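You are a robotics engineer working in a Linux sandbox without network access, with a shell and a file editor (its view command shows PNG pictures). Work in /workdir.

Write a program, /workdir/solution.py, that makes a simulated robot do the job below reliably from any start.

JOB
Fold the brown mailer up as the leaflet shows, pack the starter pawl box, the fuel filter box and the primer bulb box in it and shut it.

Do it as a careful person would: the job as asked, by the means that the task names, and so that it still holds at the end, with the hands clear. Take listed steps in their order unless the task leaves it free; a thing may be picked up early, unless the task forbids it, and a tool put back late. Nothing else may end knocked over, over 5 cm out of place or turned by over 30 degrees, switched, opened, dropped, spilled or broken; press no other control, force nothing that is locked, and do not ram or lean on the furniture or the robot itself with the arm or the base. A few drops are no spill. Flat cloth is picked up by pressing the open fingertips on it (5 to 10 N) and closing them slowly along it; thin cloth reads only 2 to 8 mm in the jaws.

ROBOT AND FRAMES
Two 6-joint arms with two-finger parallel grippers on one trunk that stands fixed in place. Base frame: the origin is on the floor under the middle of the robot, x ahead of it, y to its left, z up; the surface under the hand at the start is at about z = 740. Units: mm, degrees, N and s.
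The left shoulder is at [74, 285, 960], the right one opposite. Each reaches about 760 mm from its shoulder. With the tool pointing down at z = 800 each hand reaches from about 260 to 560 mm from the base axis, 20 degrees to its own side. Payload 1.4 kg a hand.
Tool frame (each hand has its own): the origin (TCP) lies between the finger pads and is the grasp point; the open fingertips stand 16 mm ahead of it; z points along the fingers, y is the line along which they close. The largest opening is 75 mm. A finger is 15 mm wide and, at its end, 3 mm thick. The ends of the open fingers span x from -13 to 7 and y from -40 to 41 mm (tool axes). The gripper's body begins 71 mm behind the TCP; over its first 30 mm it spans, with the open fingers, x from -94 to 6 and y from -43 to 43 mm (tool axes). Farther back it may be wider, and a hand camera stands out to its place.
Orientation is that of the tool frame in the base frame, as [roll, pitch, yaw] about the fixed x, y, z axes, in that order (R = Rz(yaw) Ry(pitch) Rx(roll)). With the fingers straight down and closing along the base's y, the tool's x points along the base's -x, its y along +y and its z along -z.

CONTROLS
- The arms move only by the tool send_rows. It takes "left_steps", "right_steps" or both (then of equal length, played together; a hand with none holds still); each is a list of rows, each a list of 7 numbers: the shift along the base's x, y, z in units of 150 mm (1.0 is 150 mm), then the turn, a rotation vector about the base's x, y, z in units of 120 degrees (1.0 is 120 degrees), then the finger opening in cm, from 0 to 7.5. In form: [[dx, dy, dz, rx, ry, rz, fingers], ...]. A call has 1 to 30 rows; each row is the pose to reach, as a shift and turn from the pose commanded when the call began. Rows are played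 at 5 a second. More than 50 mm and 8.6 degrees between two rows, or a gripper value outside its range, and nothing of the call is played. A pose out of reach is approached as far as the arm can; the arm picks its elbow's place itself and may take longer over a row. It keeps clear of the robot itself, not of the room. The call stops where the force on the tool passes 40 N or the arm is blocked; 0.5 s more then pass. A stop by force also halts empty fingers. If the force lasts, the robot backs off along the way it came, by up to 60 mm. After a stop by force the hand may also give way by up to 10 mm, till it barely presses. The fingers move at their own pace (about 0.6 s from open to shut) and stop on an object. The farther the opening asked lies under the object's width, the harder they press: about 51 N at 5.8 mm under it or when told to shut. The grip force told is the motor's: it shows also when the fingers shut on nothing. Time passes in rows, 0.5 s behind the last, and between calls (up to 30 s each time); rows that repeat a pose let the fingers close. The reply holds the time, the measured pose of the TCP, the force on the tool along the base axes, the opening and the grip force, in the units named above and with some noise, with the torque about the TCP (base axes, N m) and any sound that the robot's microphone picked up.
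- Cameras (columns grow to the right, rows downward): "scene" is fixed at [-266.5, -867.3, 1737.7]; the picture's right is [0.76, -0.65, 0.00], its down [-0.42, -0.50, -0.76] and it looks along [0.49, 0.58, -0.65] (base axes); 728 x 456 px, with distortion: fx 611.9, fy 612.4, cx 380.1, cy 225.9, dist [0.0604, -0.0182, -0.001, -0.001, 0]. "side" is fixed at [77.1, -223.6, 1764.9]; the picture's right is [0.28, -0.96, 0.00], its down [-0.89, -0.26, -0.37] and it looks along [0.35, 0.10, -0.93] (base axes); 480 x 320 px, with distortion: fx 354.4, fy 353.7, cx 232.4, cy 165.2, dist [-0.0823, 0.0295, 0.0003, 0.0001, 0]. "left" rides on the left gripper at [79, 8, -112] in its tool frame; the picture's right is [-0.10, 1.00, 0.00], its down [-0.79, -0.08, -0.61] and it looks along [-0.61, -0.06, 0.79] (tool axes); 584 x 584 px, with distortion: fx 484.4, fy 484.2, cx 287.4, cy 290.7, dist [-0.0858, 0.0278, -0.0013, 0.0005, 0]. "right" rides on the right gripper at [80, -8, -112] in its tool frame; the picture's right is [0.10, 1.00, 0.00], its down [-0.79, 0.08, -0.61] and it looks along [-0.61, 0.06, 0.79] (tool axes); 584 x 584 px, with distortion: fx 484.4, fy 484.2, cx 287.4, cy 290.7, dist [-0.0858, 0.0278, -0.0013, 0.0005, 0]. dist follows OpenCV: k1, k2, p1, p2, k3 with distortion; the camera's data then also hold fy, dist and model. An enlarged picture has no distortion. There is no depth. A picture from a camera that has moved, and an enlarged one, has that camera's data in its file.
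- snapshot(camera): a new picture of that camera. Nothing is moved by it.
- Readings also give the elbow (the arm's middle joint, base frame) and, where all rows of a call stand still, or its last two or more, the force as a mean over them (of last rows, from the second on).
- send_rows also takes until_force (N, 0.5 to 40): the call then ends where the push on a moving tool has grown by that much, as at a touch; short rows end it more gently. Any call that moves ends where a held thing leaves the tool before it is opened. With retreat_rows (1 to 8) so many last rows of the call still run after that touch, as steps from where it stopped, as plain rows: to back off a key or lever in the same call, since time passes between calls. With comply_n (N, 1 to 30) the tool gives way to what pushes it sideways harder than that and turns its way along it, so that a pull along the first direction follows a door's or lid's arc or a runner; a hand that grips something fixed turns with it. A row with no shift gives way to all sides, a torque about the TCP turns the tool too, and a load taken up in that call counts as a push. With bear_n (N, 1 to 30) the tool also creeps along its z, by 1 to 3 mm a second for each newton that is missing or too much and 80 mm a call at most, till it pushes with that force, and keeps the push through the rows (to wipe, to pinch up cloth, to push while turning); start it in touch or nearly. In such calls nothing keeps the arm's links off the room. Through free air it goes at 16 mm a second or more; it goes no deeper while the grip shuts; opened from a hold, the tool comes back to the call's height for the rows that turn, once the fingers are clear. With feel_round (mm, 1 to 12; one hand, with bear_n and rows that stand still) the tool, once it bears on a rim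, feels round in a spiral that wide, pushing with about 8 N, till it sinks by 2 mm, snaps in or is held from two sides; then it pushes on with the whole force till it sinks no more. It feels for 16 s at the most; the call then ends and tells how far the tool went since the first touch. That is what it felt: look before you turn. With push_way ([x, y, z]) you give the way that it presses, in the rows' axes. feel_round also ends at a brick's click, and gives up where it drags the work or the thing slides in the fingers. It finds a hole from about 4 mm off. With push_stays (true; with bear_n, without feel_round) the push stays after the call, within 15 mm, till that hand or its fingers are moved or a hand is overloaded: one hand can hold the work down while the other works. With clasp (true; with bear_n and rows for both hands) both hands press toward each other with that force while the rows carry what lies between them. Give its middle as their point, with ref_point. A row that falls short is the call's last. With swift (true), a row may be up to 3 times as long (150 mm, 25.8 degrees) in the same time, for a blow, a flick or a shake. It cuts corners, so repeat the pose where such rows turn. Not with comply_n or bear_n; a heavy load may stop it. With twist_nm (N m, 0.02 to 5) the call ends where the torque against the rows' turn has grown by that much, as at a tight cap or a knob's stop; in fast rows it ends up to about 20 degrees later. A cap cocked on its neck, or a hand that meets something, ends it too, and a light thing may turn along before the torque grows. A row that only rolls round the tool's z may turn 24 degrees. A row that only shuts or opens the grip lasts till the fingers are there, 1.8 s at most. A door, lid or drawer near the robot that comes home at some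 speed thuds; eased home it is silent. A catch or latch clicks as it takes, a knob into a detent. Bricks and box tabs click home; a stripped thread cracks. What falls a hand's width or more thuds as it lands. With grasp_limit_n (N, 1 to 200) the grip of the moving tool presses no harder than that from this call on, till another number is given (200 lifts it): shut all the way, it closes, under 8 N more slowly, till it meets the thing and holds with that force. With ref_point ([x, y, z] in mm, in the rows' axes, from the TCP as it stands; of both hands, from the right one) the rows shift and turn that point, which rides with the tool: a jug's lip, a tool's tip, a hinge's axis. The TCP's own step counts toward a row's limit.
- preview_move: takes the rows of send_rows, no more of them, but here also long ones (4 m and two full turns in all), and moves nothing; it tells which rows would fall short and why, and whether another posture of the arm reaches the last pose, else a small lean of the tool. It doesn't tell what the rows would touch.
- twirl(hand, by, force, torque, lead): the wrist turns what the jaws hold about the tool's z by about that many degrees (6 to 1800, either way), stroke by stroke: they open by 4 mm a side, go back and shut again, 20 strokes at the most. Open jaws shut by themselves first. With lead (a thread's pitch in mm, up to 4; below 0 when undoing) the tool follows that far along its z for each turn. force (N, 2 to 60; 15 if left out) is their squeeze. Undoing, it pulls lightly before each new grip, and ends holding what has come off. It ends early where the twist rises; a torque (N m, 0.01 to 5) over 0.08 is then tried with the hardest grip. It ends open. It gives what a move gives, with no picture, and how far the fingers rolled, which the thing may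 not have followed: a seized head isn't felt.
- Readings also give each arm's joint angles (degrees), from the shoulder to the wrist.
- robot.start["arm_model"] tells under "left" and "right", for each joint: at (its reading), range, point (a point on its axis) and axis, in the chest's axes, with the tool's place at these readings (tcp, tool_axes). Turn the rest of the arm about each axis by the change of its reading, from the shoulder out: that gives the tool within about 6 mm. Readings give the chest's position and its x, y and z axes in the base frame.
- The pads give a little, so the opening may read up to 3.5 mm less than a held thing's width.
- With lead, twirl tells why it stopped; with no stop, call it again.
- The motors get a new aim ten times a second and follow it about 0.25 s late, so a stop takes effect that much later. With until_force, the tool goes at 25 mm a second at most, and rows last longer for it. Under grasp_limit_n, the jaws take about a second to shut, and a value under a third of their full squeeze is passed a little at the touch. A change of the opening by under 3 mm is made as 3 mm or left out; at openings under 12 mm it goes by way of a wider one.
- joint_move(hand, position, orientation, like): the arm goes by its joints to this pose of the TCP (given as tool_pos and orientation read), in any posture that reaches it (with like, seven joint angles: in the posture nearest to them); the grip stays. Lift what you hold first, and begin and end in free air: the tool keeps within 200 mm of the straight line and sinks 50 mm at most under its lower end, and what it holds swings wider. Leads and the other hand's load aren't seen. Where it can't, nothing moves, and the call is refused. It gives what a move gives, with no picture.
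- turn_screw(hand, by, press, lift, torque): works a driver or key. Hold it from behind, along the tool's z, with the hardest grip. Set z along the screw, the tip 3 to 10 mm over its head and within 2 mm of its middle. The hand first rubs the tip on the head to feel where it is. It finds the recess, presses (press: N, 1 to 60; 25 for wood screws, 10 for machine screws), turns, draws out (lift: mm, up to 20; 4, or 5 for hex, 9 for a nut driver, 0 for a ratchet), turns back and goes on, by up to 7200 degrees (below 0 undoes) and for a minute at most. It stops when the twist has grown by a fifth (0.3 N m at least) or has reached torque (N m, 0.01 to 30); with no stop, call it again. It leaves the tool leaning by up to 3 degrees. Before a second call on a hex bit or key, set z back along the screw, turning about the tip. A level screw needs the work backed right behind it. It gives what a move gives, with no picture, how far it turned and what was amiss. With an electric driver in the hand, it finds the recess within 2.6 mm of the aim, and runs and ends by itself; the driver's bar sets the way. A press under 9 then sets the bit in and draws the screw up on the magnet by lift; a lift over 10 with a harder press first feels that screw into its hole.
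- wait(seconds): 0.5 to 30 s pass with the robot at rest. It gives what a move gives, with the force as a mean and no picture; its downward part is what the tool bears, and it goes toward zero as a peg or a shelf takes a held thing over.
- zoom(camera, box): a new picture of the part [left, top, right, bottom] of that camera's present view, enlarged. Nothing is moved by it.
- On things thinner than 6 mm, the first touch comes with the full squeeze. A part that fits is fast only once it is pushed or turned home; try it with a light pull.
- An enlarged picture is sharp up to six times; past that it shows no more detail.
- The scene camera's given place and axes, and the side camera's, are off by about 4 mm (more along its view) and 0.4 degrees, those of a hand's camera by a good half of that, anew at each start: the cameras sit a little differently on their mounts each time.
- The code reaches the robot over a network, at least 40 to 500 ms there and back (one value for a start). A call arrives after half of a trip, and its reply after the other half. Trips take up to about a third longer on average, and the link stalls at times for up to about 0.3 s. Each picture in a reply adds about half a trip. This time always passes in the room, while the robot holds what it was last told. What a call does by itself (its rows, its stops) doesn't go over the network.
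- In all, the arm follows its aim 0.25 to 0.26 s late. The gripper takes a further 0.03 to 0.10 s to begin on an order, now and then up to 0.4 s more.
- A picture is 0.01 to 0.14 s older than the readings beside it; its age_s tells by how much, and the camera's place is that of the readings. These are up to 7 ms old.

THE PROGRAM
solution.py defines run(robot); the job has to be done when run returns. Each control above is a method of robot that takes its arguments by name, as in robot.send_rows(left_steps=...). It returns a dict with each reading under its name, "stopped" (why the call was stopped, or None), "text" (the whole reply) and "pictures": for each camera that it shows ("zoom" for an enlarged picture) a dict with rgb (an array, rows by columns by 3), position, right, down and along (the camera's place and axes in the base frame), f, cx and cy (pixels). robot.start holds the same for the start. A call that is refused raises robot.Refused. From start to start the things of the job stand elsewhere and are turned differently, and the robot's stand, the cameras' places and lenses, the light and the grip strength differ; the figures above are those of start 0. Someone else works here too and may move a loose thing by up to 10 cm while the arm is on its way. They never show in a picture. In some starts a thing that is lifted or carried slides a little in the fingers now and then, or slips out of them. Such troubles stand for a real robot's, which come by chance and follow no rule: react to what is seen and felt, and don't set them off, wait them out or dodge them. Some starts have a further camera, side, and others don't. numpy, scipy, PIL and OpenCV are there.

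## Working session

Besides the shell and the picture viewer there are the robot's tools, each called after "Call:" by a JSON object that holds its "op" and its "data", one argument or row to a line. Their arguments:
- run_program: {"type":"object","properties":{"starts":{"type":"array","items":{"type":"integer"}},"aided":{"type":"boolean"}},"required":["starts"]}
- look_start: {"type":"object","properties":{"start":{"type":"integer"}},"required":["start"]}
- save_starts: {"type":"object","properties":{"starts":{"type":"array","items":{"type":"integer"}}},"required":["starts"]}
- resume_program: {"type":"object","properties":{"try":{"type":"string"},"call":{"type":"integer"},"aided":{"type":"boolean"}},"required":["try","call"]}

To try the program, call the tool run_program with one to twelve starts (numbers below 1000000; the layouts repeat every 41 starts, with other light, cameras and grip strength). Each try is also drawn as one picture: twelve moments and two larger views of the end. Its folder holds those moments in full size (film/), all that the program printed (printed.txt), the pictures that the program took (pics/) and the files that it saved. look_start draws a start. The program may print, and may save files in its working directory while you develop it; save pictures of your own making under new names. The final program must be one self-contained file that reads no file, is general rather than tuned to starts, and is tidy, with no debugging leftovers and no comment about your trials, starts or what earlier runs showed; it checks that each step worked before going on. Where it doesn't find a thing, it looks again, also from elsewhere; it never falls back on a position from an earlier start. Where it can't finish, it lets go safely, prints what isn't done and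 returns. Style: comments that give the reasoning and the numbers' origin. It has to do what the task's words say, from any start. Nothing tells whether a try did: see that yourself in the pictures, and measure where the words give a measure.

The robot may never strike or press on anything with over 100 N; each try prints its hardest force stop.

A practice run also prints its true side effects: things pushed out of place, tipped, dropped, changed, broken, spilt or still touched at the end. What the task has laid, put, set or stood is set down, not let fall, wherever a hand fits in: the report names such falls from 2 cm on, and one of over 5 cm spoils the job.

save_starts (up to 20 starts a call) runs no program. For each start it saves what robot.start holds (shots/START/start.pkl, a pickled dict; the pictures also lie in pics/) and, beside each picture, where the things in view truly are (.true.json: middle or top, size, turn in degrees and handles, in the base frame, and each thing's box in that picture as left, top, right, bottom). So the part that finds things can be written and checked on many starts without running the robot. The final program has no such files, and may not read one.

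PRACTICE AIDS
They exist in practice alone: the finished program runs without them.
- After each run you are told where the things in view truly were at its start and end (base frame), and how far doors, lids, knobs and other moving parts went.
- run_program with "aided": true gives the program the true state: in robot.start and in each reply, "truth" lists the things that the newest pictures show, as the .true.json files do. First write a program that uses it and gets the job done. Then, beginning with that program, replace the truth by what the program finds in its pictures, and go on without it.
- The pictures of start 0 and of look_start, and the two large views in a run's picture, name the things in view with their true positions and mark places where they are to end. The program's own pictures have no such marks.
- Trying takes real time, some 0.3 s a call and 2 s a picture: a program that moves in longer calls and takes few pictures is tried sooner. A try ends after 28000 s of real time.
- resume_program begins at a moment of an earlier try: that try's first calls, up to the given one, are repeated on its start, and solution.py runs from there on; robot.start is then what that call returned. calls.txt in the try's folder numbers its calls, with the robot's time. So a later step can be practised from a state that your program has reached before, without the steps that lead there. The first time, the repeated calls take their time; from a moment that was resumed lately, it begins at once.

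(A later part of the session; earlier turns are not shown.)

Call:
{"op": "run_program", "data": {
  "starts": [171,172,173,174,175,176,177,178,179,180,181,183]
}}

```text
start 171: the program ran to its end; ended at 985 s after 550 calls; force stops 0; side effects: none; picture: runs/134_start171/film.png
truly, at the start (base frame, mm): brown mailer middle [443.0, 27.0, 741.0], turned -122.0 degrees; starter pawl box middle [673.0, 148.0, 751.0], turned -107.0 degrees; brown mailer inside top [446.0, 25.0, 743.0], turned -122.0 degrees; fuel filter box middle [668.0, 280.0, 752.0], turned 132.0 degrees; primer bulb box middle [401.0, -428.0, 750.0], turned -128.0 degrees; brown mailer right inner wall middle [337.0, -142.0, 741.0], turned to 0.0 degrees (shut 90.0, open 0.0); brown mailer right wall top middle [355.0, -113.0, 741.0], turned to 0.0 degrees (shut 90.0, open 0.0); brown mailer right outer wall middle [374.0, -83.0, 741.0], turned to -0.0 degrees (shut 90.0, open 0.0); brown mailer front wall middle [368.0, 74.0, 741.0], turned to 0.0 degrees (shut 90.0, open 0.0); brown mailer right front ear middle [306.0, -29.0, 741.0], turned to -0.0 degrees (shut 90.0, open 0.0); brown mailer left front ear middle [433.0, 175.0, 741.0], turned to -0.0 degrees (shut 90.0, open 0.0); brown mailer right back ear middle [453.0, -121.0, 741.0], turned to 0.0 degrees (shut 90.0, open 0.0); brown mailer left outer wall middle [512.0, 137.0, 741.0], turned to -0.0 degrees (shut 90.0, open 0.0); brown mailer left wall top middle [530.0, 167.0, 741.0], turned to 0.0 degrees (shut 90.0, open 0.0); brown mailer right lid wing middle [532.0, -159.0, 741.0], turned to 0.0 degrees (shut 90.0, open 0.0); brown mailer back wall middle [518.0, -20.0, 741.0], turned to -0.0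 degrees (shut 90.0, open 0.0)
truly, at the end (base frame, mm): brown mailer middle [387.0, -72.0, 741.0], turned -92.0 degrees; starter pawl box middle [395.0, -22.0, 754.0], turned 171.0 degrees; brown mailer inside top [391.0, -72.0, 743.0], turned -92.0 degrees; fuel filter box middle [391.0, -58.0, 755.0], turned 173.0 degrees; primer bulb box middle [393.0, -98.0, 753.0], turned 178.0 degrees; brown mailer right wall top middle [384.0, -167.0, 805.0], turned to 88.8 degrees (shut 90.0, open 0.0); brown mailer right lid wing middle [385.0, -159.0, 779.0], turned to 89.6 degrees (shut 90.0, open 0.0); brown mailer right outer wall middle [384.0, -170.0, 773.0], turned to 89.6 degrees (shut 90.0, open 0.0); brown mailer right inner wall middle [384.0, -163.0, 774.0], turned to 90.5 degrees (shut 90.0, open 0.0); brown mailer right front ear middle [352.0, -166.0, 772.0], turned to 89.5 degrees (shut 90.0, open 0.0); brown mailer lid middle [387.0, -72.0, 802.0], turned to 91.5 degrees (shut 90.0, open 0.0); brown mailer left wall top middle [389.0, 23.0, 804.0], turned to 91.4 degrees (shut 90.0, open 0.0); brown mailer front wall middle [330.0, -70.0, 773.0], turned to 89.4 degrees (shut 90.0, open 0.0); brown mailer tuck flap middle [333.0, -70.0, 772.0], turned to 88.1 degrees (shut 90.0, open 0.0); brown mailer back wall middle [443.0, -74.0, 773.0], turned to 90.9 degrees (shut 90.0, open 0.0); brown mailer left outer wall middle [389.0, 27.0, 773.0], turned to 89.6 degrees (shut 90.0, open 0.0)
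truly, parts that move: brown mailer right inner wall turns from 90 (shut) to 0 (open) degrees: 0 at the start, 0 to 112.3 on the way, 90.5 at the end; brown mailer right wall top turns from 90 (shut) to 0 (open) degrees: 0 at the start, 0 to 97.7 on the way, 88.8 at the end; brown mailer right outer wall turns from 90 (shut) to 0 (open) degrees: -0 at the start, -0 to 90.4 on the way, 89.6 at the end; brown mailer front wall turns from 90 (shut) to 0 (open) degrees: 0 at the start, 0 to 148.6 on the way, 89.4 at the end; brown mailer right front ear turns from 90 (shut) to 0 (open) degrees: -0 at the start, -28.2 to 168.1 on the way, 89.5 at the end; brown mailer left front ear turns from 90 (shut) to 0 (open) degrees: -0 at the start, -28.2 to 165.8 on the way, 89.5 at the end; brown mailer right back ear turns from 90 (shut) to 0 (open) degrees: 0 at the start, -23.3 to 151.8 on the way, 89.5 at the end; brown mailer left outer wall turns from 90 (shut) to 0 (open) degrees: -0 at the start, -0 to 90.4 on the way, 89.6 at the end
The mailer is folded, packed and shut.

start 172: the program ran to its end; ended at 968 s after 541 calls; force stops 0; side effects: none; picture: runs/134_start172/film.png
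truly, at the start (base frame, mm): brown mailer middle [503.0, -150.0, 741.0], turned 73.0 degrees; starter pawl box middle [501.0, 184.0, 751.0], turned -128.0 degrees; brown mailer inside top [500.0, -148.0, 743.0], turned 73.0 degrees; fuel filter box middle [410.0, 218.0, 752.0], turned -85.0 degrees; primer bulb box middle [381.0, -434.0, 750.0], turned -176.0 degrees; brown mailer left lid wing middle [304.0, -204.0, 741.0], turned to 0.0 degrees (shut 90.0, open 0.0); brown mailer lid middle [337.0, -99.0, 741.0], turned to -0.0 degrees (shut 90.0, open 0.0); brown mailer tuck flap middle [258.0, -74.0, 741.0], turned to -0.0 degrees (shut 90.0, open 0.0); brown mailer left back ear middle [386.0, -239.0, 741.0], turned to 0.0 degrees (shut 90.0, open 0.0); brown mailer back wall middle [419.0, -124.0, 741.0], turned to -0.0 degrees (shut 90.0, open 0.0); brown mailer right lid wing middle [369.0, 7.0, 741.0], turned to 0.0 degrees (shut 90.0, open 0.0); brown mailer left outer wall middle [465.0, -274.0, 741.0], turned to -0.0 degrees (shut 90.0, open 0.0); brown mailer left wall top middle [455.0, -307.0, 741.0], turned to 0.0 degrees (shut 90.0, open 0.0); brown mailer right back ear middle [456.0, -9.0, 741.0], turned to 0.0 degrees (shut 90.0, open 0.0); brown mailer left inner wall middle [445.0, -340.0, 741.0], turned to 0.0 degrees (shut 90.0, open 0.0); brown mailer right outer wall middle [541.0, -25.0, 741.0], turned to -0.0 degrees (shut 90.0, open 0.0)
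truly, at the end (base frame, mm): brown mailer middle [389.0, 0.0, 741.0], turned -89.0 degrees; starter pawl box middle [396.0, 58.0, 754.0], turned -179.0 degrees; brown mailer inside top [393.0, 0.0, 743.0], turned -89.0 degrees; fuel filter box middle [397.0, 9.0, 755.0], turned 1.0 degrees; primer bulb box middle [397.0, -52.0, 753.0], turned -177.0 degrees; brown mailer right wall top middle [391.0, -95.0, 804.0], turned to 93.5 degrees (shut 90.0, open 0.0); brown mailer left wall top middle [387.0, 95.0, 804.0], turned to 92.9 degrees (shut 90.0, open 0.0); brown mailer right lid wing middle [392.0, -87.0, 779.0], turned to 89.0 degrees (shut 90.0, open 0.0); brown mailer right outer wall middle [391.0, -98.0, 773.0], turned to 89.6 degrees (shut 90.0, open 0.0); brown mailer left lid wing middle [389.0, 88.0, 779.0], turned to 89.0 degrees (shut 90.0, open 0.0); brown mailer left outer wall middle [387.0, 99.0, 773.0], turned to 89.6 degrees (shut 90.0, open 0.0); brown mailer right front ear middle [360.0, -96.0, 772.0], turned to 89.5 degrees (shut 90.0, open 0.0); brown mailer left front ear middle [356.0, 95.0, 772.0], turned to 89.5 degrees (shut 90.0, open 0.0); brown mailer right inner wall middle [391.0, -91.0, 773.0], turned to 85.8 degrees (shut 90.0, open 0.0); brown mailer left inner wall middle [387.0, 92.0, 773.0], turned to 86.4 degrees (shut 90.0, open 0.0); brown mailer right back ear middle [422.0, -94.0, 771.0], turned to 89.5 degrees (shut 90.0, open 0.0)
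truly, parts that move: brown mailer left lid wing turns from 90 (shut) to 0 (open) degrees: 0 at the start, 0 to 166.8 on the way, 89 at the end; brown mailer lid turns from 90 (shut) to 0 (open) degrees: -0 at the start, -15.7 to 91.5 on the way, 91.5 at the end; brown mailer tuck flap turns from 90 (shut) to 0 (open) degrees: -0 at the start, -0.8 to 126.1 on the way, 88.1 at the end; brown mailer left back ear turns from 90 (shut) to 0 (open) degrees: 0 at the start, -17.7 to 151.8 on the way, 89.5 at the end; brown mailer back wall turns from 90 (shut) to 0 (open) degrees: -0 at the start, -0 to 144 on the way, 90.9 at the end; brown mailer right lid wing turns from 90 (shut) to 0 (open) degrees: 0 at the start, 0 to 169.3 on the way, 89 at the end; brown mailer left outer wall turns from 90 (shut) to 0 (open) degrees: -0 at the start, -0 to 90.4 on the way, 89.6 at the end; brown mailer left wall top turns from 90 (shut) to 0 (open) degrees: 0 at the start, 0 to 99.4 on the way, 92.9 at the end
The mailer is folded, packed and shut.

start 173: the program ran to its end; ended at 1088 s after 559 calls; force stops 0; side effects: none; picture: runs/134_start173/film.png
truly, at the start (base frame, mm): brown mailer middle [442.0, -167.0, 741.0], turned 81.0 degrees; starter pawl box middle [240.0, 219.0, 751.0], turned 115.0 degrees; brown mailer inside top [438.0, -166.0, 743.0], turned 81.0 degrees; fuel filter box middle [538.0, 249.0, 752.0], turned -26.0 degrees; primer bulb box middle [330.0, -476.0, 750.0], turned 30.0 degrees; brown mailer left back ear middle [337.0, -271.0, 741.0], turned to 0.0 degrees (shut 90.0, open 0.0); brown mailer right lid wing middle [287.0, -30.0, 741.0], turned to 0.0 degrees (shut 90.0, open 0.0); brown mailer left lid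 wing middle [252.0, -247.0, 741.0], turned to 0.0 degrees (shut 90.0, open 0.0); brown mailer left outer wall middle [421.0, -295.0, 741.0], turned to -0.0 degrees (shut 90.0, open 0.0); brown mailer left wall top middle [415.0, -330.0, 741.0], turned to 0.0 degrees (shut 90.0, open 0.0); brown mailer back wall middle [355.0, -153.0, 741.0], turned to -0.0 degrees (shut 90.0, open 0.0); brown mailer left inner wall middle [410.0, -364.0, 741.0], turned to 0.0 degrees (shut 90.0, open 0.0); brown mailer right back ear middle [376.0, -35.0, 741.0], turned to 0.0 degrees (shut 90.0, open 0.0); brown mailer lid middle [270.0, -139.0, 741.0], turned to -0.0 degrees (shut 90.0, open 0.0); brown mailer left front ear middle [508.0, -299.0, 741.0], turned to -0.0 degrees (shut 90.0, open 0.0); brown mailer tuck flap middle [188.0, -125.0, 741.0], turned to -0.0 degrees (shut 90.0, open 0.0)
truly, at the end (base frame, mm): brown mailer middle [367.0, -3.0, 741.0], turned -87.0 degrees; starter pawl box middle [374.0, 56.0, 754.0], turned -177.0 degrees; fuel filter box middle [379.0, 5.0, 755.0], turned 3.0 degrees; primer bulb box middle [374.0, -56.0, 753.0], turned 2.0 degrees; brown mailer left wall top middle [363.0, 92.0, 804.0], turned to 93.5 degrees (shut 90.0, open 0.0); brown mailer right wall top middle [371.0, -98.0, 804.0], turned to 91.0 degrees (shut 90.0, open 0.0); brown mailer left outer wall middle [362.0, 95.0, 773.0], turned to 89.6 degrees (shut 90.0, open 0.0); brown mailer left lid wing middle [364.0, 83.0, 779.0], turned to 90.3 degrees (shut 90.0, open 0.0); brown mailer left inner wall middle [363.0, 88.0, 773.0], turned to 85.8 degrees (shut 90.0, open 0.0); brown mailer right lid wing middle [372.0, -90.0, 779.0], turned to 89.6 degrees (shut 90.0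, open 0.0); brown mailer right outer wall middle [371.0, -102.0, 773.0], turned to 89.6 degrees (shut 90.0, open 0.0); brown mailer left front ear middle [331.0, 90.0, 772.0], turned to 89.5 degrees (shut 90.0, open 0.0); brown mailer left back ear middle [394.0, 93.0, 771.0], turned to 89.5 degrees (shut 90.0, open 0.0); brown mailer right front ear middle [339.0, -100.0, 772.0], turned to 89.5 degrees (shut 90.0, open 0.0); brown mailer right inner wall middle [371.0, -95.0, 773.0], turned to 88.4 degrees (shut 90.0, open 0.0); brown mailer lid middle [367.0, -3.0, 802.0], turned to 91.5 degrees (shut 90.0, open 0.0)
truly, parts that move: brown mailer left back ear turns from 90 (shut) to 0 (open) degrees: 0 at the start, -24.5 to 154.4 on the way, 89.5 at the end; brown mailer right lid wing turns from 90 (shut) to 0 (open) degrees: 0 at the start, 0 to 167 on the way, 89.6 at the end; brown mailer left lid wing turns from 90 (shut) to 0 (open) degrees: 0 at the start, 0 to 168.4 on the way, 90.3 at the end; brown mailer left outer wall turns from 90 (shut) to 0 (open) degrees: -0 at the start, -0 to 90.4 on the way, 89.6 at the end; brown mailer left wall top turns from 90 (shut) to 0 (open) degrees: 0 at the start, 0 to 99.2 on the way, 93.5 at the end; brown mailer back wall turns from 90 (shut) to 0 (open) degrees: -0 at the start, -0.1 to 146.5 on the way, 90.9 at the end; brown mailer left inner wall turns from 90 (shut) to 0 (open) degrees: 0 at the start, 0 to 108.2 on the way, 85.8 at the end; brown mailer right back ear turns from 90 (shut) to 0 (open) degrees: 0 at the start, -24.5 to 147.7 on the way, 89.5 at the end
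The mailer is folded, packed and shut.

start 174: the program ran to its end; ended at 1017 s after 575 calls; force stops 0; side effects: none; picture: runs/134_start174/film.png
truly, at the start (base frame, mm): brown mailer middle [510.0, 74.0, 741.0], turned 70.0 degrees; starter pawl box middle [400.0, 372.0, 751.0], turned -46.0 degrees; brown mailer inside top [507.0, 76.0, 743.0], turned 70.0 degrees; fuel filter box middle [286.0, 340.0, 752.0], turned -58.0 degrees; primer bulb box middle [257.0, -259.0, 750.0], turned -77.0 degrees; brown mailer right lid wing middle [383.0, 237.0, 741.0], turned to 0.0 degrees (shut 90.0, open 0.0); brown mailer tuck flap middle [268.0, 161.0, 741.0], turned to -0.0 degrees (shut 90.0, open 0.0); brown mailer left lid wing middle [309.0, 30.0, 741.0], turned to 0.0 degrees (shut 90.0, open 0.0); brown mailer lid middle [346.0, 133.0, 741.0], turned to -0.0 degrees (shut 90.0, open 0.0); brown mailer left back ear middle [388.0, -9.0, 741.0], turned to 0.0 degrees (shut 90.0, open 0.0); brown mailer right back ear middle [470.0, 216.0, 741.0], turned to 0.0 degrees (shut 90.0, open 0.0); brown mailer left inner wall middle [443.0, -113.0, 741.0], turned to 0.0 degrees (shut 90.0, open 0.0); brown mailer left wall top middle [455.0, -81.0, 741.0], turned to 0.0 degrees (shut 90.0, open 0.0); brown mailer back wall middle [428.0, 104.0, 741.0], turned to -0.0 degrees (shut 90.0, open 0.0); brown mailer left outer wall middle [467.0, -48.0, 741.0], turned to -0.0 degrees (shut 90.0, open 0.0); brown mailer right outer wall middle [554.0, 197.0, 741.0], turned to -0.0 degrees (shut 90.0, open 0.0)
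truly, at the end (base frame, mm): brown mailer middle [386.0, -3.0, 741.0], turned -90.0 degrees; starter pawl box middle [394.0, 56.0, 754.0], turned -1.0 degrees; brown mailer inside top [390.0, -3.0, 743.0], turned -90.0 degrees; fuel filter box middle [394.0, 7.0, 755.0], turned -1.0 degrees; primer bulb box middle [395.0, -55.0, 753.0], turned 1.0 degrees; brown mailer left wall top middle [387.0, 92.0, 804.0], turned to 92.8 degrees (shut 90.0, open 0.0); brown mailer right wall top middle [386.0, -98.0, 804.0], turned to 93.5 degrees (shut 90.0, open 0.0); brown mailer left lid wing middle [388.0, 85.0, 779.0], turned to 89.0 degrees (shut 90.0, open 0.0); brown mailer left outer wall middle [387.0, 96.0, 773.0], turned to 89.6 degrees (shut 90.0, open 0.0); brown mailer right lid wing middle [387.0, -90.0, 779.0], turned to 89.0 degrees (shut 90.0, open 0.0); brown mailer right outer wall middle [386.0, -101.0, 773.0], turned to 89.6 degrees (shut 90.0, open 0.0); brown mailer left front ear middle [355.0, 93.0, 772.0], turned to 89.5 degrees (shut 90.0, open 0.0); brown mailer right front ear middle [354.0, -98.0, 772.0], turned to 89.5 degrees (shut 90.0, open 0.0); brown mailer left inner wall middle [387.0, 89.0, 773.0], turned to 86.5 degrees (shut 90.0, open 0.0); brown mailer right inner wall middle [386.0, -94.0, 773.0], turned to 85.9 degrees (shut 90.0, open 0.0); brown mailer left back ear middle [418.0, 92.0, 771.0], turned to 89.5 degrees (shut 90.0, open 0.0)
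truly, parts that move: brown mailer right lid wing turns from 90 (shut) to 0 (open) degrees: 0 at the start, -0.4 to 165.8 on the way, 89 at the end; brown mailer tuck flap turns from 90 (shut) to 0 (open) degrees: -0 at the start, -1.4 to 121.8 on the way, 88.1 at the end; brown mailer left lid wing turns from 90 (shut) to 0 (open) degrees: 0 at the start, 0 to 165.5 on the way, 89 at the end; brown mailer lid turns from 90 (shut) to 0 (open) degrees: -0 at the start, -15.2 to 91.5 on the way, 91.5 at the end; brown mailer left back ear turns from 90 (shut) to 0 (open) degrees: 0 at the start, -24 to 151.9 on the way, 89.5 at the end; brown mailer right back ear turns from 90 (shut) to 0 (open) degrees: 0 at the start, -24 to 150.9 on the way, 89.5 at the end; brown mailer left inner wall turns from 90 (shut) to 0 (open) degrees: 0 at the start, 0 to 108.1 on the way, 86.5 at the end; brown mailer left wall top turns from 90 (shut) to 0 (open) degrees: 0 at the start, 0 to 99.2 on the way, 92.8 at the end
The mailer is folded, packed and shut.

start 175: the program ran to its end; ended at 961 s after 544 calls; force stops 0; side effects: none; picture: runs/134_start175/film.png
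truly, at the start (base frame, mm): brown mailer middle [428.0, -149.0, 741.0], turned -49.0 degrees; starter pawl box middle [504.0, 232.0, 751.0], turned -22.0 degrees; brown mailer inside top [431.0, -146.0, 743.0], turned -49.0 degrees; fuel filter box middle [690.0, 108.0, 752.0], turned 56.0 degrees; primer bulb box middle [656.0, -369.0, 750.0], turned 124.0 degrees; brown mailer front wall middle [362.0, -206.0, 741.0], turned to 0.0 degrees (shut 90.0, open 0.0); brown mailer left inner wall middle [298.0, 2.0, 741.0], turned to 0.0 degrees (shut 90.0, open 0.0); brown mailer left front ear middle [284.0, -115.0, 741.0], turned to -0.0 degrees (shut 90.0, open 0.0); brown mailer right front ear middle [441.0, -296.0, 741.0], turned to -0.0 degrees (shut 90.0, open 0.0); brown mailer left wall top middle [320.0, -24.0, 741.0], turned to 0.0 degrees (shut 90.0, open 0.0); brown mailer left outer wall middle [343.0, -50.0, 741.0], turned to -0.0 degrees (shut 90.0, open 0.0); brown mailer left back ear middle [415.0, -1.0, 741.0], turned to 0.0 degrees (shut 90.0, open 0.0); brown mailer right outer wall middle [513.0, -247.0, 741.0], turned to -0.0 degrees (shut 90.0, open 0.0); brown mailer right wall top middle [536.0, -273.0, 741.0], turned to 0.0 degrees (shut 90.0, open 0.0); brown mailer back wall middle [495.0, -91.0, 741.0], turned to -0.0 degrees (shut 90.0, open 0.0); brown mailer left lid wing middle [488.0, 49.0, 741.0], turned to 0.0 degrees (shut 90.0, open 0.0)
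truly, at the end (base frame, mm): brown mailer middle [396.0, -3.0, 741.0], turned -89.0 degrees; brown mailer inside top [400.0, -3.0, 743.0], turned -89.0 degrees; fuel filter box middle [405.0, 7.0, 755.0], turned 0.0 degrees; primer bulb box middle [401.0, -55.0, 753.0], turned -179.0 degrees; brown mailer right wall top middle [398.0, -99.0, 805.0], turned to 86.7 degrees (shut 90.0, open 0.0); brown mailer left wall top middle [395.0, 92.0, 804.0], turned to 93.6 degrees (shut 90.0, open 0.0); brown mailer right lid wing middle [399.0, -91.0, 779.0], turned to 89.1 degrees (shut 90.0, open 0.0); brown mailer right outer wall middle [398.0, -102.0, 773.0], turned to 89.6 degrees (shut 90.0, open 0.0); brown mailer right inner wall middle [397.0, -95.0, 774.0], turned to 92.6 degrees (shut 90.0, open 0.0); brown mailer left lid wing middle [396.0, 84.0, 779.0], turned to 89.0 degrees (shut 90.0, open 0.0); brown mailer left outer wall middle [395.0, 95.0, 773.0], turned to 89.6 degrees (shut 90.0, open 0.0); brown mailer left front ear middle [363.0, 91.0, 772.0], turned to 89.5 degrees (shut 90.0, open 0.0); brown mailer left inner wall middle [395.0, 88.0, 773.0], turned to 85.7 degrees (shut 90.0, open 0.0); brown mailer right back ear middle [428.0, -98.0, 771.0], turned to 89.5 degrees (shut 90.0, open 0.0); brown mailer left back ear middle [426.0, 92.0, 771.0], turned to 89.5 degrees (shut 90.0, open 0.0); brown mailer lid middle [397.0, -3.0, 802.0], turned to 91.5 degrees (shut 90.0, open 0.0)
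truly, parts that move: brown mailer front wall turns from 90 (shut) to 0 (open) degrees: 0 at the start, 0 to 148.8 on the way, 89.4 at the end; brown mailer left inner wall turns from 90 (shut) to 0 (open) degrees: 0 at the start, 0 to 111.3 on the way, 85.7 at the end; brown mailer left front ear turns from 90 (shut) to 0 (open) degrees: -0 at the start, -29.4 to 168.1 on the way, 89.5 at the end; brown mailer right front ear turns from 90 (shut) to 0 (open) degrees: -0 at the start, -29.4 to 169.7 on the way, 89.5 at the end; brown mailer left wall top turns from 90 (shut) to 0 (open) degrees: 0 at the start, 0 to 99.1 on the way, 93.6 at the end; brown mailer left outer wall turns from 90 (shut) to 0 (open) degrees: -0 at the start, -0 to 90.4 on the way, 89.6 at the end; brown mailer left back ear turns from 90 (shut) to 0 (open) degrees: 0 at the start, -21.5 to 150.7 on the way, 89.5 at the end; brown mailer right outer wall turns from 90 (shut) to 0 (open) degrees: -0 at the start, -0 to 90.4 on the way, 89.6 at the end
The mailer is folded, packed and shut.

start 176: the program ran to its end; ended at 1056 s after 563 calls; force stops 0; side effects: none; picture: runs/134_start176/film.png
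truly, at the start (base frame, mm): brown mailer middle [382.0, -94.0, 741.0], turned -35.0 degrees; starter pawl box middle [292.0, 168.0, 751.0], turned -72.0 degrees; brown mailer inside top [384.0, -91.0, 743.0], turned -35.0 degrees; fuel filter box middle [390.0, 296.0, 752.0], turned 65.0 degrees; primer bulb box middle [468.0, -318.0, 750.0], turned 77.0 degrees; brown mailer front wall middle [332.0, -166.0, 741.0], turned to 0.0 degrees (shut 90.0, open 0.0); brown mailer left back ear middle [334.0, 46.0, 741.0], turned to 0.0 degrees (shut 90.0, open 0.0); brown mailer left lid wing middle [392.0, 113.0, 741.0], turned to 0.0 degrees (shut 90.0, open 0.0); brown mailer left front ear middle [234.0, -96.0, 741.0], turned to -0.0 degrees (shut 90.0, open 0.0); brown mailer left outer wall middle [276.0, -19.0, 741.0], turned to -0.0 degrees (shut 90.0, open 0.0); brown mailer left wall top middle [247.0, 1.0, 741.0], turned to 0.0 degrees (shut 90.0, open 0.0); brown mailer left inner wall middle [219.0, 20.0, 741.0], turned to 0.0 degrees (shut 90.0, open 0.0); brown mailer back wall middle [433.0, -22.0, 741.0], turned to -0.0 degrees (shut 90.0, open 0.0); brown mailer right front ear middle [431.0, -234.0, 741.0], turned to -0.0 degrees (shut 90.0, open 0.0); brown mailer lid middle [482.0, 49.0, 741.0], turned to -0.0 degrees (shut 90.0, open 0.0); brown mailer right outer wall middle [489.0, -168.0, 741.0], turned to -0.0 degrees (shut 90.0, open 0.0)
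truly, at the end (base frame, mm): brown mailer middle [381.0, -3.0, 741.0], turned -91.0 degrees; starter pawl box middle [393.0, 56.0, 754.0], turned -1.0 degrees; brown mailer inside top [385.0, -3.0, 743.0], turned -91.0 degrees; fuel filter box middle [389.0, 8.0, 755.0], turned -2.0 degrees; primer bulb box middle [392.0, -56.0, 753.0], turned -1.0 degrees; brown mailer left wall top middle [382.0, 93.0, 804.0], turned to 92.8 degrees (shut 90.0, open 0.0); brown mailer right wall top middle [380.0, -98.0, 804.0], turned to 93.5 degrees (shut 90.0, open 0.0); brown mailer left lid wing middle [383.0, 85.0, 779.0], turned to 89.0 degrees (shut 90.0, open 0.0); brown mailer left outer wall middle [382.0, 96.0, 773.0], turned to 89.6 degrees (shut 90.0, open 0.0); brown mailer left front ear middle [350.0, 93.0, 772.0], turned to 89.5 degrees (shut 90.0, open 0.0); brown mailer right lid wing middle [381.0, -90.0, 779.0], turned to 89.0 degrees (shut 90.0, open 0.0); brown mailer right outer wall middle [380.0, -101.0, 773.0], turned to 89.6 degrees (shut 90.0, open 0.0); brown mailer left inner wall middle [382.0, 89.0, 773.0], turned to 86.6 degrees (shut 90.0, open 0.0); brown mailer right inner wall middle [380.0, -94.0, 773.0], turned to 85.8 degrees (shut 90.0, open 0.0); brown mailer left back ear middle [413.0, 92.0, 771.0], turned to 89.5 degrees (shut 90.0, open 0.0); brown mailer lid middle [381.0, -3.0, 802.0], turned to 91.5 degrees (shut 90.0, open 0.0)
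truly, parts that move: brown mailer front wall turns from 90 (shut) to 0 (open) degrees: 0 at the start, 0 to 149.1 on the way, 89.4 at the end; brown mailer left back ear turns from 90 (shut) to 0 (open) degrees: 0 at the start, -26.4 to 152 on the way, 89.5 at the end; brown mailer left lid wing turns from 90 (shut) to 0 (open) degrees: 0 at the start, 0 to 167.8 on the way, 89 at the end; brown mailer left front ear turns from 90 (shut) to 0 (open) degrees: -0 at the start, -30.7 to 169.9 on the way, 89.5 at the end; brown mailer left outer wall turns from 90 (shut) to 0 (open) degrees: -0 at the start, -0 to 90.4 on the way, 89.6 at the end; brown mailer left wall top turns from 90 (shut) to 0 (open) degrees: 0 at the start, 0 to 99.2 on the way, 92.8 at the end; brown mailer left inner wall turns from 90 (shut) to 0 (open) degrees: 0 at the start, 0 to 107.1 on the way, 86.6 at the end; brown mailer back wall turns from 90 (shut) to 0 (open) degrees: -0 at the start, -0 to 147.2 on the way, 90.9 at the end
The mailer is folded, packed and shut.

start 177: the program ran to its end; ended at 1201 s after 603 calls; force stops 0; side effects: none; picture: runs/134_start177/film.png
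truly, at the start (base frame, mm): brown mailer middle [468.0, -19.0, 741.0], turned 152.0 degrees; starter pawl box middle [395.0, 284.0, 751.0], turned -44.0 degrees; brown mailer inside top [466.0, -23.0, 743.0], turned 152.0 degrees; fuel filter box middle [686.0, 136.0, 752.0], turned 36.0 degrees; primer bulb box middle [471.0, -382.0, 750.0], turned 39.0 degrees; brown mailer lid middle [385.0, -173.0, 741.0], turned to -0.0 degrees (shut 90.0, open 0.0); brown mailer tuck flap middle [346.0, -246.0, 741.0], turned to -0.0 degrees (shut 90.0, open 0.0); brown mailer right front ear middle [404.0, 114.0, 741.0], turned to -0.0 degrees (shut 90.0, open 0.0); brown mailer right lid wing middle [288.0, -121.0, 741.0], turned to 0.0 degrees (shut 90.0, open 0.0); brown mailer back wall middle [426.0, -97.0, 741.0], turned to -0.0 degrees (shut 90.0, open 0.0); brown mailer left lid wing middle [482.0, -226.0, 741.0], turned to 0.0 degrees (shut 90.0, open 0.0); brown mailer right inner wall middle [293.0, 75.0, 741.0], turned to -0.0 degrees (shut 90.0, open 0.0); brown mailer right wall top middle [323.0, 59.0, 741.0], turned to -0.0 degrees (shut 90.0, open 0.0); brown mailer right back ear middle [322.0, -39.0, 741.0], turned to 0.0 degrees (shut 90.0, open 0.0); brown mailer right outer wall middle [354.0, 42.0, 741.0], turned to -0.0 degrees (shut 90.0, open 0.0); brown mailer left back ear middle [533.0, -153.0, 741.0], turned to 0.0 degrees (shut 90.0, open 0.0)
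truly, at the end (base frame, mm): brown mailer middle [384.0, -7.0, 741.0], turned -89.0 degrees; brown mailer inside top [388.0, -7.0, 743.0], turned -89.0 degrees; fuel filter box middle [395.0, 6.0, 755.0], turned 1.0 degrees; primer bulb box middle [392.0, -58.0, 753.0], turned 1.0 degrees; brown mailer right wall top middle [385.0, -102.0, 805.0], turned to 89.3 degrees (shut 90.0, open 0.0); brown mailer left wall top middle [383.0, 88.0, 805.0], turned to 88.3 degrees (shut 90.0, open 0.0); brown mailer right lid wing middle [386.0, -94.0, 779.0], turned to 89.1 degrees (shut 90.0, open 0.0); brown mailer right outer wall middle [385.0, -105.0, 773.0], turned to 89.6 degrees (shut 90.0, open 0.0); brown mailer right front ear middle [354.0, -102.0, 772.0], turned to 89.5 degrees (shut 90.0, open 0.0); brown mailer right inner wall middle [385.0, -98.0, 774.0], turned to 90.0 degrees (shut 90.0, open 0.0); brown mailer left lid wing middle [384.0, 81.0, 779.0], turned to 89.1 degrees (shut 90.0, open 0.0); brown mailer left outer wall middle [383.0, 92.0, 773.0], turned to 89.6 degrees (shut 90.0, open 0.0); brown mailer left inner wall middle [383.0, 85.0, 774.0], turned to 91.0 degrees (shut 90.0, open 0.0); brown mailer left front ear middle [351.0, 88.0, 772.0], turned to 89.5 degrees (shut 90.0, open 0.0); brown mailer right back ear middle [416.0, -101.0, 771.0], turned to 89.5 degrees (shut 90.0, open 0.0); brown mailer left back ear middle [414.0, 89.0, 771.0], turned to 89.5 degrees (shut 90.0, open 0.0)
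truly, parts that move: brown mailer lid turns from 90 (shut) to 0 (open) degrees: -0 at the start, -15.3 to 91.5 on the way, 91.5 at the end; brown mailer tuck flap turns from 90 (shut) to 0 (open) degrees: -0 at the start, -1.4 to 121.9 on the way, 88.1 at the end; brown mailer right front ear turns from 90 (shut) to 0 (open) degrees: -0 at the start, -24.7 to 170.4 on the way, 89.5 at the end; brown mailer right lid wing turns from 90 (shut) to 0 (open) degrees: 0 at the start, 0 to 167.6 on the way, 89.1 at the end; brown mailer back wall turns from 90 (shut) to 0 (open) degrees: -0 at the start, -0 to 146.5 on the way, 90.9 at the end; brown mailer left lid wing turns from 90 (shut) to 0 (open) degrees: 0 at the start, 0 to 165.3 on the way, 89.1 at the end; brown mailer right inner wall turns from 90 (shut) to 0 (open) degrees: -0 at the start, -0 to 110.6 on the way, 90 at the end; brown mailer right wall top turns from 90 (shut) to 0 (open) degrees: -0 at the start, -0 to 97.8 on the way, 89.3 at the end
While shutting the lid: the lid flap stands at 85 degrees.
The mailer is folded, packed and shut.

start 178: the program ran to its end; ended at 1128 s after 600 calls; force stops 1, the hardest at 40 N; side effects: none; picture: runs/134_start178/film.png
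truly, at the start (base frame, mm): brown mailer middle [367.0, -37.0, 741.0], turned -107.0 degrees; starter pawl box middle [370.0, 252.0, 751.0], turned -119.0 degrees; brown mailer inside top [371.0, -39.0, 743.0], turned -107.0 degrees; fuel filter box middle [599.0, 109.0, 752.0], turned 109.0 degrees; primer bulb box middle [275.0, -325.0, 750.0], turned 48.0 degrees; brown mailer left front ear middle [319.0, 103.0, 741.0], turned to -0.0 degrees (shut 90.0, open 0.0); brown mailer right outer wall middle [329.0, -162.0, 741.0], turned to -0.0 degrees (shut 90.0, open 0.0); brown mailer right front ear middle [249.0, -127.0, 741.0], turned to -0.0 degrees (shut 90.0, open 0.0); brown mailer right wall top middle [319.0, -195.0, 741.0], turned to 0.0 degrees (shut 90.0, open 0.0); brown mailer left outer wall middle [405.0, 87.0, 741.0], turned to -0.0 degrees (shut 90.0, open 0.0); brown mailer left wall top middle [415.0, 120.0, 741.0], turned to 0.0 degrees (shut 90.0, open 0.0); brown mailer front wall middle [283.0, -12.0, 741.0], turned to 0.0 degrees (shut 90.0, open 0.0); brown mailer right inner wall middle [309.0, -228.0, 741.0], turned to 0.0 degrees (shut 90.0, open 0.0); brown mailer left inner wall middle [425.0, 153.0, 741.0], turned to 0.0 degrees (shut 90.0, open 0.0); brown mailer right back ear middle [415.0, -177.0, 741.0], turned to 0.0 degrees (shut 90.0, open 0.0); brown mailer back wall middle [451.0, -63.0, 741.0], turned to -0.0 degrees (shut 90.0, open 0.0)
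truly, at the end (base frame, mm): brown mailer middle [400.0, -10.0, 741.0], turned -92.0 degrees; starter pawl box middle [412.0, 47.0, 754.0], turned 178.0 degrees; brown mailer inside top [404.0, -10.0, 743.0], turned -92.0 degrees; fuel filter box middle [409.0, 0.0, 755.0], turned 178.0 degrees; primer bulb box middle [410.0, -65.0, 753.0], turned -1.0 degrees; brown mailer left wall top middle [403.0, 85.0, 805.0], turned to 89.5 degrees (shut 90.0, open 0.0); brown mailer right wall top middle [397.0, -105.0, 804.0], turned to 93.5 degrees (shut 90.0, open 0.0); brown mailer left front ear middle [371.0, 86.0, 772.0], turned to 89.5 degrees (shut 90.0, open 0.0); brown mailer left outer wall middle [403.0, 89.0, 773.0], turned to 89.6 degrees (shut 90.0, open 0.0); brown mailer left lid wing middle [404.0, 77.0, 779.0], turned to 89.7 degrees (shut 90.0, open 0.0); brown mailer right lid wing middle [398.0, -97.0, 779.0], turned to 89.3 degrees (shut 90.0, open 0.0); brown mailer right outer wall middle [397.0, -108.0, 773.0], turned to 89.6 degrees (shut 90.0, open 0.0); brown mailer right front ear middle [365.0, -104.0, 772.0], turned to 89.5 degrees (shut 90.0, open 0.0); brown mailer left inner wall middle [403.0, 82.0, 774.0], turned to 89.9 degrees (shut 90.0, open 0.0); brown mailer right inner wall middle [397.0, -101.0, 773.0], turned to 85.8 degrees (shut 90.0, open 0.0); brown mailer right back ear middle [427.0, -106.0, 771.0], turned to 89.5 degrees (shut 90.0, open 0.0)
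truly, parts that move: brown mailer left front ear turns from 90 (shut) to 0 (open) degrees: -0 at the start, -28.4 to 168.5 on the way, 89.5 at the end; brown mailer right outer wall turns from 90 (shut) to 0 (open) degrees: -0 at the start, -0 to 90.4 on the way, 89.6 at the end; brown mailer right front ear turns from 90 (shut) to 0 (open) degrees: -0 at the start, -28.4 to 171.6 on the way, 89.5 at the end; brown mailer right wall top turns from 90 (shut) to 0 (open) degrees: 0 at the start, 0 to 94.9 on the way, 93.5 at the end; brown mailer left outer wall turns from 90 (shut) to 0 (open) degrees: -0 at the start, -0 to 90.4 on the way, 89.6 at the end; brown mailer left wall top turns from 90 (shut) to 0 (open) degrees: 0 at the start, 0 to 99.1 on the way, 89.5 at the end; brown mailer front wall turns from 90 (shut) to 0 (open) degrees: 0 at the start, 0 to 148.6 on the way, 89.3 at the end; brown mailer right inner wall turns from 90 (shut) to 0 (open) degrees: 0 at the start, 0 to 110.7 on the way, 85.8 at the end
While raising the front and back walls: a move was stopped: stopped in row 3 (left hand): the force on the tool passed its limit at 40 N (the readings are from after the stop); the commanded pose is now the measured one.
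The mailer is folded, packed and shut.

start 179: the program ran to its end; ended at 975 s after 539 calls; force stops 0; side effects: none; picture: runs/134_start179/film.png
truly, at the start (base frame, mm): brown mailer middle [431.0, -254.0, 741.0], turned 39.0 degrees; starter pawl box middle [351.0, 125.0, 751.0], turned -63.0 degrees; brown mailer inside top [428.0, -251.0, 743.0], turned 39.0 degrees; fuel filter box middle [488.0, 141.0, 752.0], turned 70.0 degrees; primer bulb box middle [435.0, -601.0, 750.0], turned -74.0 degrees; brown mailer tuck flap middle [270.0, -53.0, 741.0], turned to -0.0 degrees (shut 90.0, open 0.0); brown mailer lid middle [322.0, -117.0, 741.0], turned to -0.0 degrees (shut 90.0, open 0.0); brown mailer right lid wing middle [408.0, -48.0, 741.0], turned to 0.0 degrees (shut 90.0, open 0.0); brown mailer left outer wall middle [329.0, -335.0, 741.0], turned to -0.0 degrees (shut 90.0, open 0.0); brown mailer left wall top middle [302.0, -357.0, 741.0], turned to 0.0 degrees (shut 90.0, open 0.0); brown mailer left back ear middle [283.0, -261.0, 741.0], turned to 0.0 degrees (shut 90.0, open 0.0); brown mailer left inner wall middle [275.0, -378.0, 741.0], turned to 0.0 degrees (shut 90.0, open 0.0); brown mailer left lid wing middle [236.0, -186.0, 741.0], turned to 0.0 degrees (shut 90.0, open 0.0); brown mailer left front ear middle [391.0, -396.0, 741.0], turned to -0.0 degrees (shut 90.0, open 0.0); brown mailer back wall middle [376.0, -185.0, 741.0], turned to -0.0 degrees (shut 90.0, open 0.0); brown mailer right back ear middle [470.0, -111.0, 741.0], turned to 0.0 degrees (shut 90.0, open 0.0)
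truly, at the end (base frame, mm): brown mailer middle [390.0, -3.0, 741.0], turned -90.0 degrees; starter pawl box middle [397.0, 57.0, 754.0], turned 0.0 degrees; fuel filter box middle [396.0, 8.0, 755.0], turned -180.0 degrees; primer bulb box middle [405.0, -55.0, 753.0], turned 1.0 degrees; brown mailer right wall top middle [390.0, -98.0, 804.0], turned to 93.6 degrees (shut 90.0, open 0.0); brown mailer left wall top middle [389.0, 92.0, 804.0], turned to 93.2 degrees (shut 90.0, open 0.0); brown mailer right lid wing middle [392.0, -91.0, 779.0], turned to 89.0 degrees (shut 90.0, open 0.0); brown mailer right outer wall middle [390.0, -102.0, 773.0], turned to 89.6 degrees (shut 90.0, open 0.0); brown mailer left outer wall middle [389.0, 95.0, 773.0], turned to 89.6 degrees (shut 90.0, open 0.0); brown mailer left lid wing middle [391.0, 84.0, 779.0], turned to 89.0 degrees (shut 90.0, open 0.0); brown mailer right front ear middle [359.0, -99.0, 772.0], turned to 89.5 degrees (shut 90.0, open 0.0); brown mailer right inner wall middle [390.0, -95.0, 773.0], turned to 85.7 degrees (shut 90.0, open 0.0); brown mailer left inner wall middle [389.0, 88.0, 773.0], turned to 86.2 degrees (shut 90.0, open 0.0); brown mailer right back ear middle [421.0, -98.0, 771.0], turned to 89.5 degrees (shut 90.0, open 0.0); brown mailer left back ear middle [420.0, 92.0, 771.0], turned to 89.5 degrees (shut 90.0, open 0.0); brown mailer lid middle [391.0, -3.0, 802.0], turned to 91.5 degrees (shut 90.0, open 0.0)
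truly, parts that move: brown mailer tuck flap turns from 90 (shut) to 0 (open) degrees: -0 at the start, -1.4 to 124.3 on the way, 88.1 at the end; brown mailer lid turns from 90 (shut) to 0 (open) degrees: -0 at the start, -15.3 to 91.5 on the way, 91.5 at the end; brown mailer right lid wing turns from 90 (shut) to 0 (open) degrees: 0 at the start, 0 to 164.5 on the way, 89 at the end; brown mailer left outer wall turns from 90 (shut) to 0 (open) degrees: -0 at the start, -0 to 90.4 on the way, 89.6 at the end; brown mailer left wall top turns from 90 (shut) to 0 (open) degrees: 0 at the start, 0 to 99.2 on the way, 93.2 at the end; brown mailer left back ear turns from 90 (shut) to 0 (open) degrees: 0 at the start, -25.5 to 152.9 on the way, 89.5 at the end; brown mailer left inner wall turns from 90 (shut) to 0 (open) degrees: 0 at the start, 0 to 109.8 on the way, 86.2 at the end; brown mailer left lid wing turns from 90 (shut) to 0 (open) degrees: 0 at the start, 0 to 165.7 on the way, 89 at the end
The mailer is folded, packed and shut.

start 180: the program ran to its end; ended at 1048 s after 539 calls; force stops 0; side effects: none; picture: runs/134_start180/film.png
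truly, at the start (base frame, mm): brown mailer middle [407.0, 54.0, 741.0], turned -63.0 degrees; starter pawl box middle [263.0, 379.0, 751.0], turned 56.0 degrees; brown mailer inside top [411.0, 56.0, 743.0], turned -63.0 degrees; fuel filter box middle [509.0, 362.0, 752.0], turned -143.0 degrees; primer bulb box middle [317.0, -345.0, 750.0], turned -48.0 degrees; brown mailer left inner wall middle [317.0, 232.0, 741.0], turned to 0.0 degrees (shut 90.0, open 0.0); brown mailer left wall top middle [332.0, 201.0, 741.0], turned to 0.0 degrees (shut 90.0, open 0.0); brown mailer left outer wall middle [348.0, 170.0, 741.0], turned to -0.0 degrees (shut 90.0, open 0.0); brown mailer front wall middle [329.0, 14.0, 741.0], turned to 0.0 degrees (shut 90.0, open 0.0); brown mailer left back ear middle [430.0, 200.0, 741.0], turned to 0.0 degrees (shut 90.0, open 0.0); brown mailer right front ear middle [384.0, -92.0, 741.0], turned to -0.0 degrees (shut 90.0, open 0.0); brown mailer left front ear middle [275.0, 122.0, 741.0], turned to -0.0 degrees (shut 90.0, open 0.0); brown mailer left lid wing middle [513.0, 232.0, 741.0], turned to 0.0 degrees (shut 90.0, open 0.0); brown mailer right outer wall middle [466.0, -62.0, 741.0], turned to -0.0 degrees (shut 90.0, open 0.0); brown mailer back wall middle [486.0, 94.0, 741.0], turned to -0.0 degrees (shut 90.0, open 0.0); brown mailer right wall top middle [482.0, -93.0, 741.0], turned to 0.0 degrees (shut 90.0, open 0.0)
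truly, at the end (base frame, mm): brown mailer middle [394.0, 5.0, 741.0], turned -89.0 degrees; starter pawl box middle [403.0, 62.0, 754.0], turned -1.0 degrees; primer bulb box middle [404.0, -48.0, 753.0], turned 1.0 degrees; brown mailer right wall top middle [395.0, -90.0, 804.0], turned to 91.5 degrees (shut 90.0, open 0.0); brown mailer left wall top middle [392.0, 100.0, 804.0], turned to 93.5 degrees (shut 90.0, open 0.0); brown mailer right lid wing middle [396.0, -83.0, 779.0], turned to 89.1 degrees (shut 90.0, open 0.0); brown mailer right outer wall middle [396.0, -94.0, 773.0], turned to 89.6 degrees (shut 90.0, open 0.0); brown mailer right inner wall middle [395.0, -87.0, 773.0], turned to 87.8 degrees (shut 90.0, open 0.0); brown mailer left outer wall middle [392.0, 103.0, 773.0], turned to 89.6 degrees (shut 90.0, open 0.0); brown mailer left lid wing middle [394.0, 92.0, 779.0], turned to 89.8 degrees (shut 90.0, open 0.0); brown mailer left front ear middle [361.0, 99.0, 772.0], turned to 89.5 degrees (shut 90.0, open 0.0); brown mailer left inner wall middle [392.0, 96.0, 773.0], turned to 85.9 degrees (shut 90.0, open 0.0); brown mailer right back ear middle [426.0, -90.0, 771.0], turned to 89.5 degrees (shut 90.0, open 0.0); brown mailer left back ear middle [423.0, 100.0, 771.0], turned to 89.5 degrees (shut 90.0, open 0.0); brown mailer lid middle [394.0, 5.0, 802.0], turned to 91.5 degrees (shut 90.0, open 0.0); brown mailer front wall middle [337.0, 4.0, 773.0], turned to 89.4 degrees (shut 90.0, open 0.0)
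truly, parts that move: brown mailer left inner wall turns from 90 (shut) to 0 (open) degrees: 0 at the start, 0 to 108.2 on the way, 85.9 at the end; brown mailer left wall top turns from 90 (shut) to 0 (open) degrees: 0 at the start, 0 to 99.2 on the way, 93.5 at the end; brown mailer left outer wall turns from 90 (shut) to 0 (open) degrees: -0 at the start, -0 to 90.4 on the way, 89.6 at the end; brown mailer front wall turns from 90 (shut) to 0 (open) degrees: 0 at the start, 0 to 148.6 on the way, 89.4 at the end; brown mailer left back ear turns from 90 (shut) to 0 (open) degrees: 0 at the start, -25.4 to 149.8 on the way, 89.5 at the end; brown mailer right front ear turns from 90 (shut) to 0 (open) degrees: -0 at the start, -28.4 to 164.4 on the way, 89.5 at the end; brown mailer left front ear turns from 90 (shut) to 0 (open) degrees: -0 at the start, -28.4 to 171.9 on the way, 89.5 at the end; brown mailer left lid wing turns from 90 (shut) to 0 (open) degrees: 0 at the start, 0 to 168.4 on the way, 89.8 at the end
The mailer is folded, packed and shut.

start 181: the program ran to its end; ended at 981 s after 550 calls; force stops 0; side effects: none; picture: runs/134_start181/film.png
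truly, at the start (base frame, mm): brown mailer middle [445.0, -143.0, 741.0], turned -128.0 degrees; starter pawl box middle [528.0, 149.0, 751.0], turned -51.0 degrees; brown mailer inside top [449.0, -146.0, 743.0], turned -128.0 degrees; fuel filter box middle [366.0, 172.0, 752.0], turned 65.0 degrees; primer bulb box middle [595.0, -429.0, 750.0], turned 17.0 degrees; brown mailer right front ear middle [304.0, -186.0, 741.0], turned to -0.0 degrees (shut 90.0, open 0.0); brown mailer right outer wall middle [366.0, -246.0, 741.0], turned to -0.0 degrees (shut 90.0, open 0.0); brown mailer right wall top middle [345.0, -274.0, 741.0], turned to 0.0 degrees (shut 90.0, open 0.0); brown mailer right inner wall middle [324.0, -301.0, 741.0], turned to 0.0 degrees (shut 90.0, open 0.0); brown mailer front wall middle [376.0, -90.0, 741.0], turned to 0.0 degrees (shut 90.0, open 0.0); brown mailer right back ear middle [441.0, -291.0, 741.0], turned to 0.0 degrees (shut 90.0, open 0.0); brown mailer back wall middle [515.0, -197.0, 741.0], turned to -0.0 degrees (shut 90.0, open 0.0); brown mailer left front ear middle [450.0, 5.0, 741.0], turned to -0.0 degrees (shut 90.0, open 0.0); brown mailer right lid wing middle [517.0, -337.0, 741.0], turned to 0.0 degrees (shut 90.0, open 0.0); brown mailer lid middle [584.0, -250.0, 741.0], turned to -0.0 degrees (shut 90.0, open 0.0); brown mailer left outer wall middle [525.0, -40.0, 741.0], turned to -0.0 degrees (shut 90.0, open 0.0)
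truly, at the end (base frame, mm): brown mailer middle [382.0, 3.0, 741.0], turned -89.0 degrees; starter pawl box middle [387.0, 60.0, 754.0], turned 1.0 degrees; fuel filter box middle [388.0, 13.0, 755.0], turned -179.0 degrees; primer bulb box middle [390.0, -49.0, 753.0], turned 2.0 degrees; brown mailer left wall top middle [380.0, 98.0, 804.0], turned to 90.7 degrees (shut 90.0, open 0.0); brown mailer right wall top middle [384.0, -92.0, 804.0], turned to 93.6 degrees (shut 90.0, open 0.0); brown mailer left lid wing middle [381.0, 90.0, 779.0], turned to 89.1 degrees (shut 90.0, open 0.0); brown mailer left outer wall middle [380.0, 101.0, 773.0], turned to 89.6 degrees (shut 90.0, open 0.0); brown mailer left front ear middle [348.0, 97.0, 772.0], turned to 89.5 degrees (shut 90.0, open 0.0); brown mailer left inner wall middle [380.0, 94.0, 773.0], turned to 88.6 degrees (shut 90.0, open 0.0); brown mailer right lid wing middle [385.0, -84.0, 779.0], turned to 89.0 degrees (shut 90.0, open 0.0); brown mailer right outer wall middle [384.0, -96.0, 773.0], turned to 89.6 degrees (shut 90.0, open 0.0); brown mailer left back ear middle [411.0, 99.0, 771.0], turned to 89.5 degrees (shut 90.0, open 0.0); brown mailer right front ear middle [352.0, -93.0, 772.0], turned to 89.5 degrees (shut 90.0, open 0.0); brown mailer right inner wall middle [384.0, -88.0, 773.0], turned to 85.7 degrees (shut 90.0, open 0.0); brown mailer lid middle [383.0, 3.0, 802.0], turned to 91.5 degrees (shut 90.0, open 0.0)
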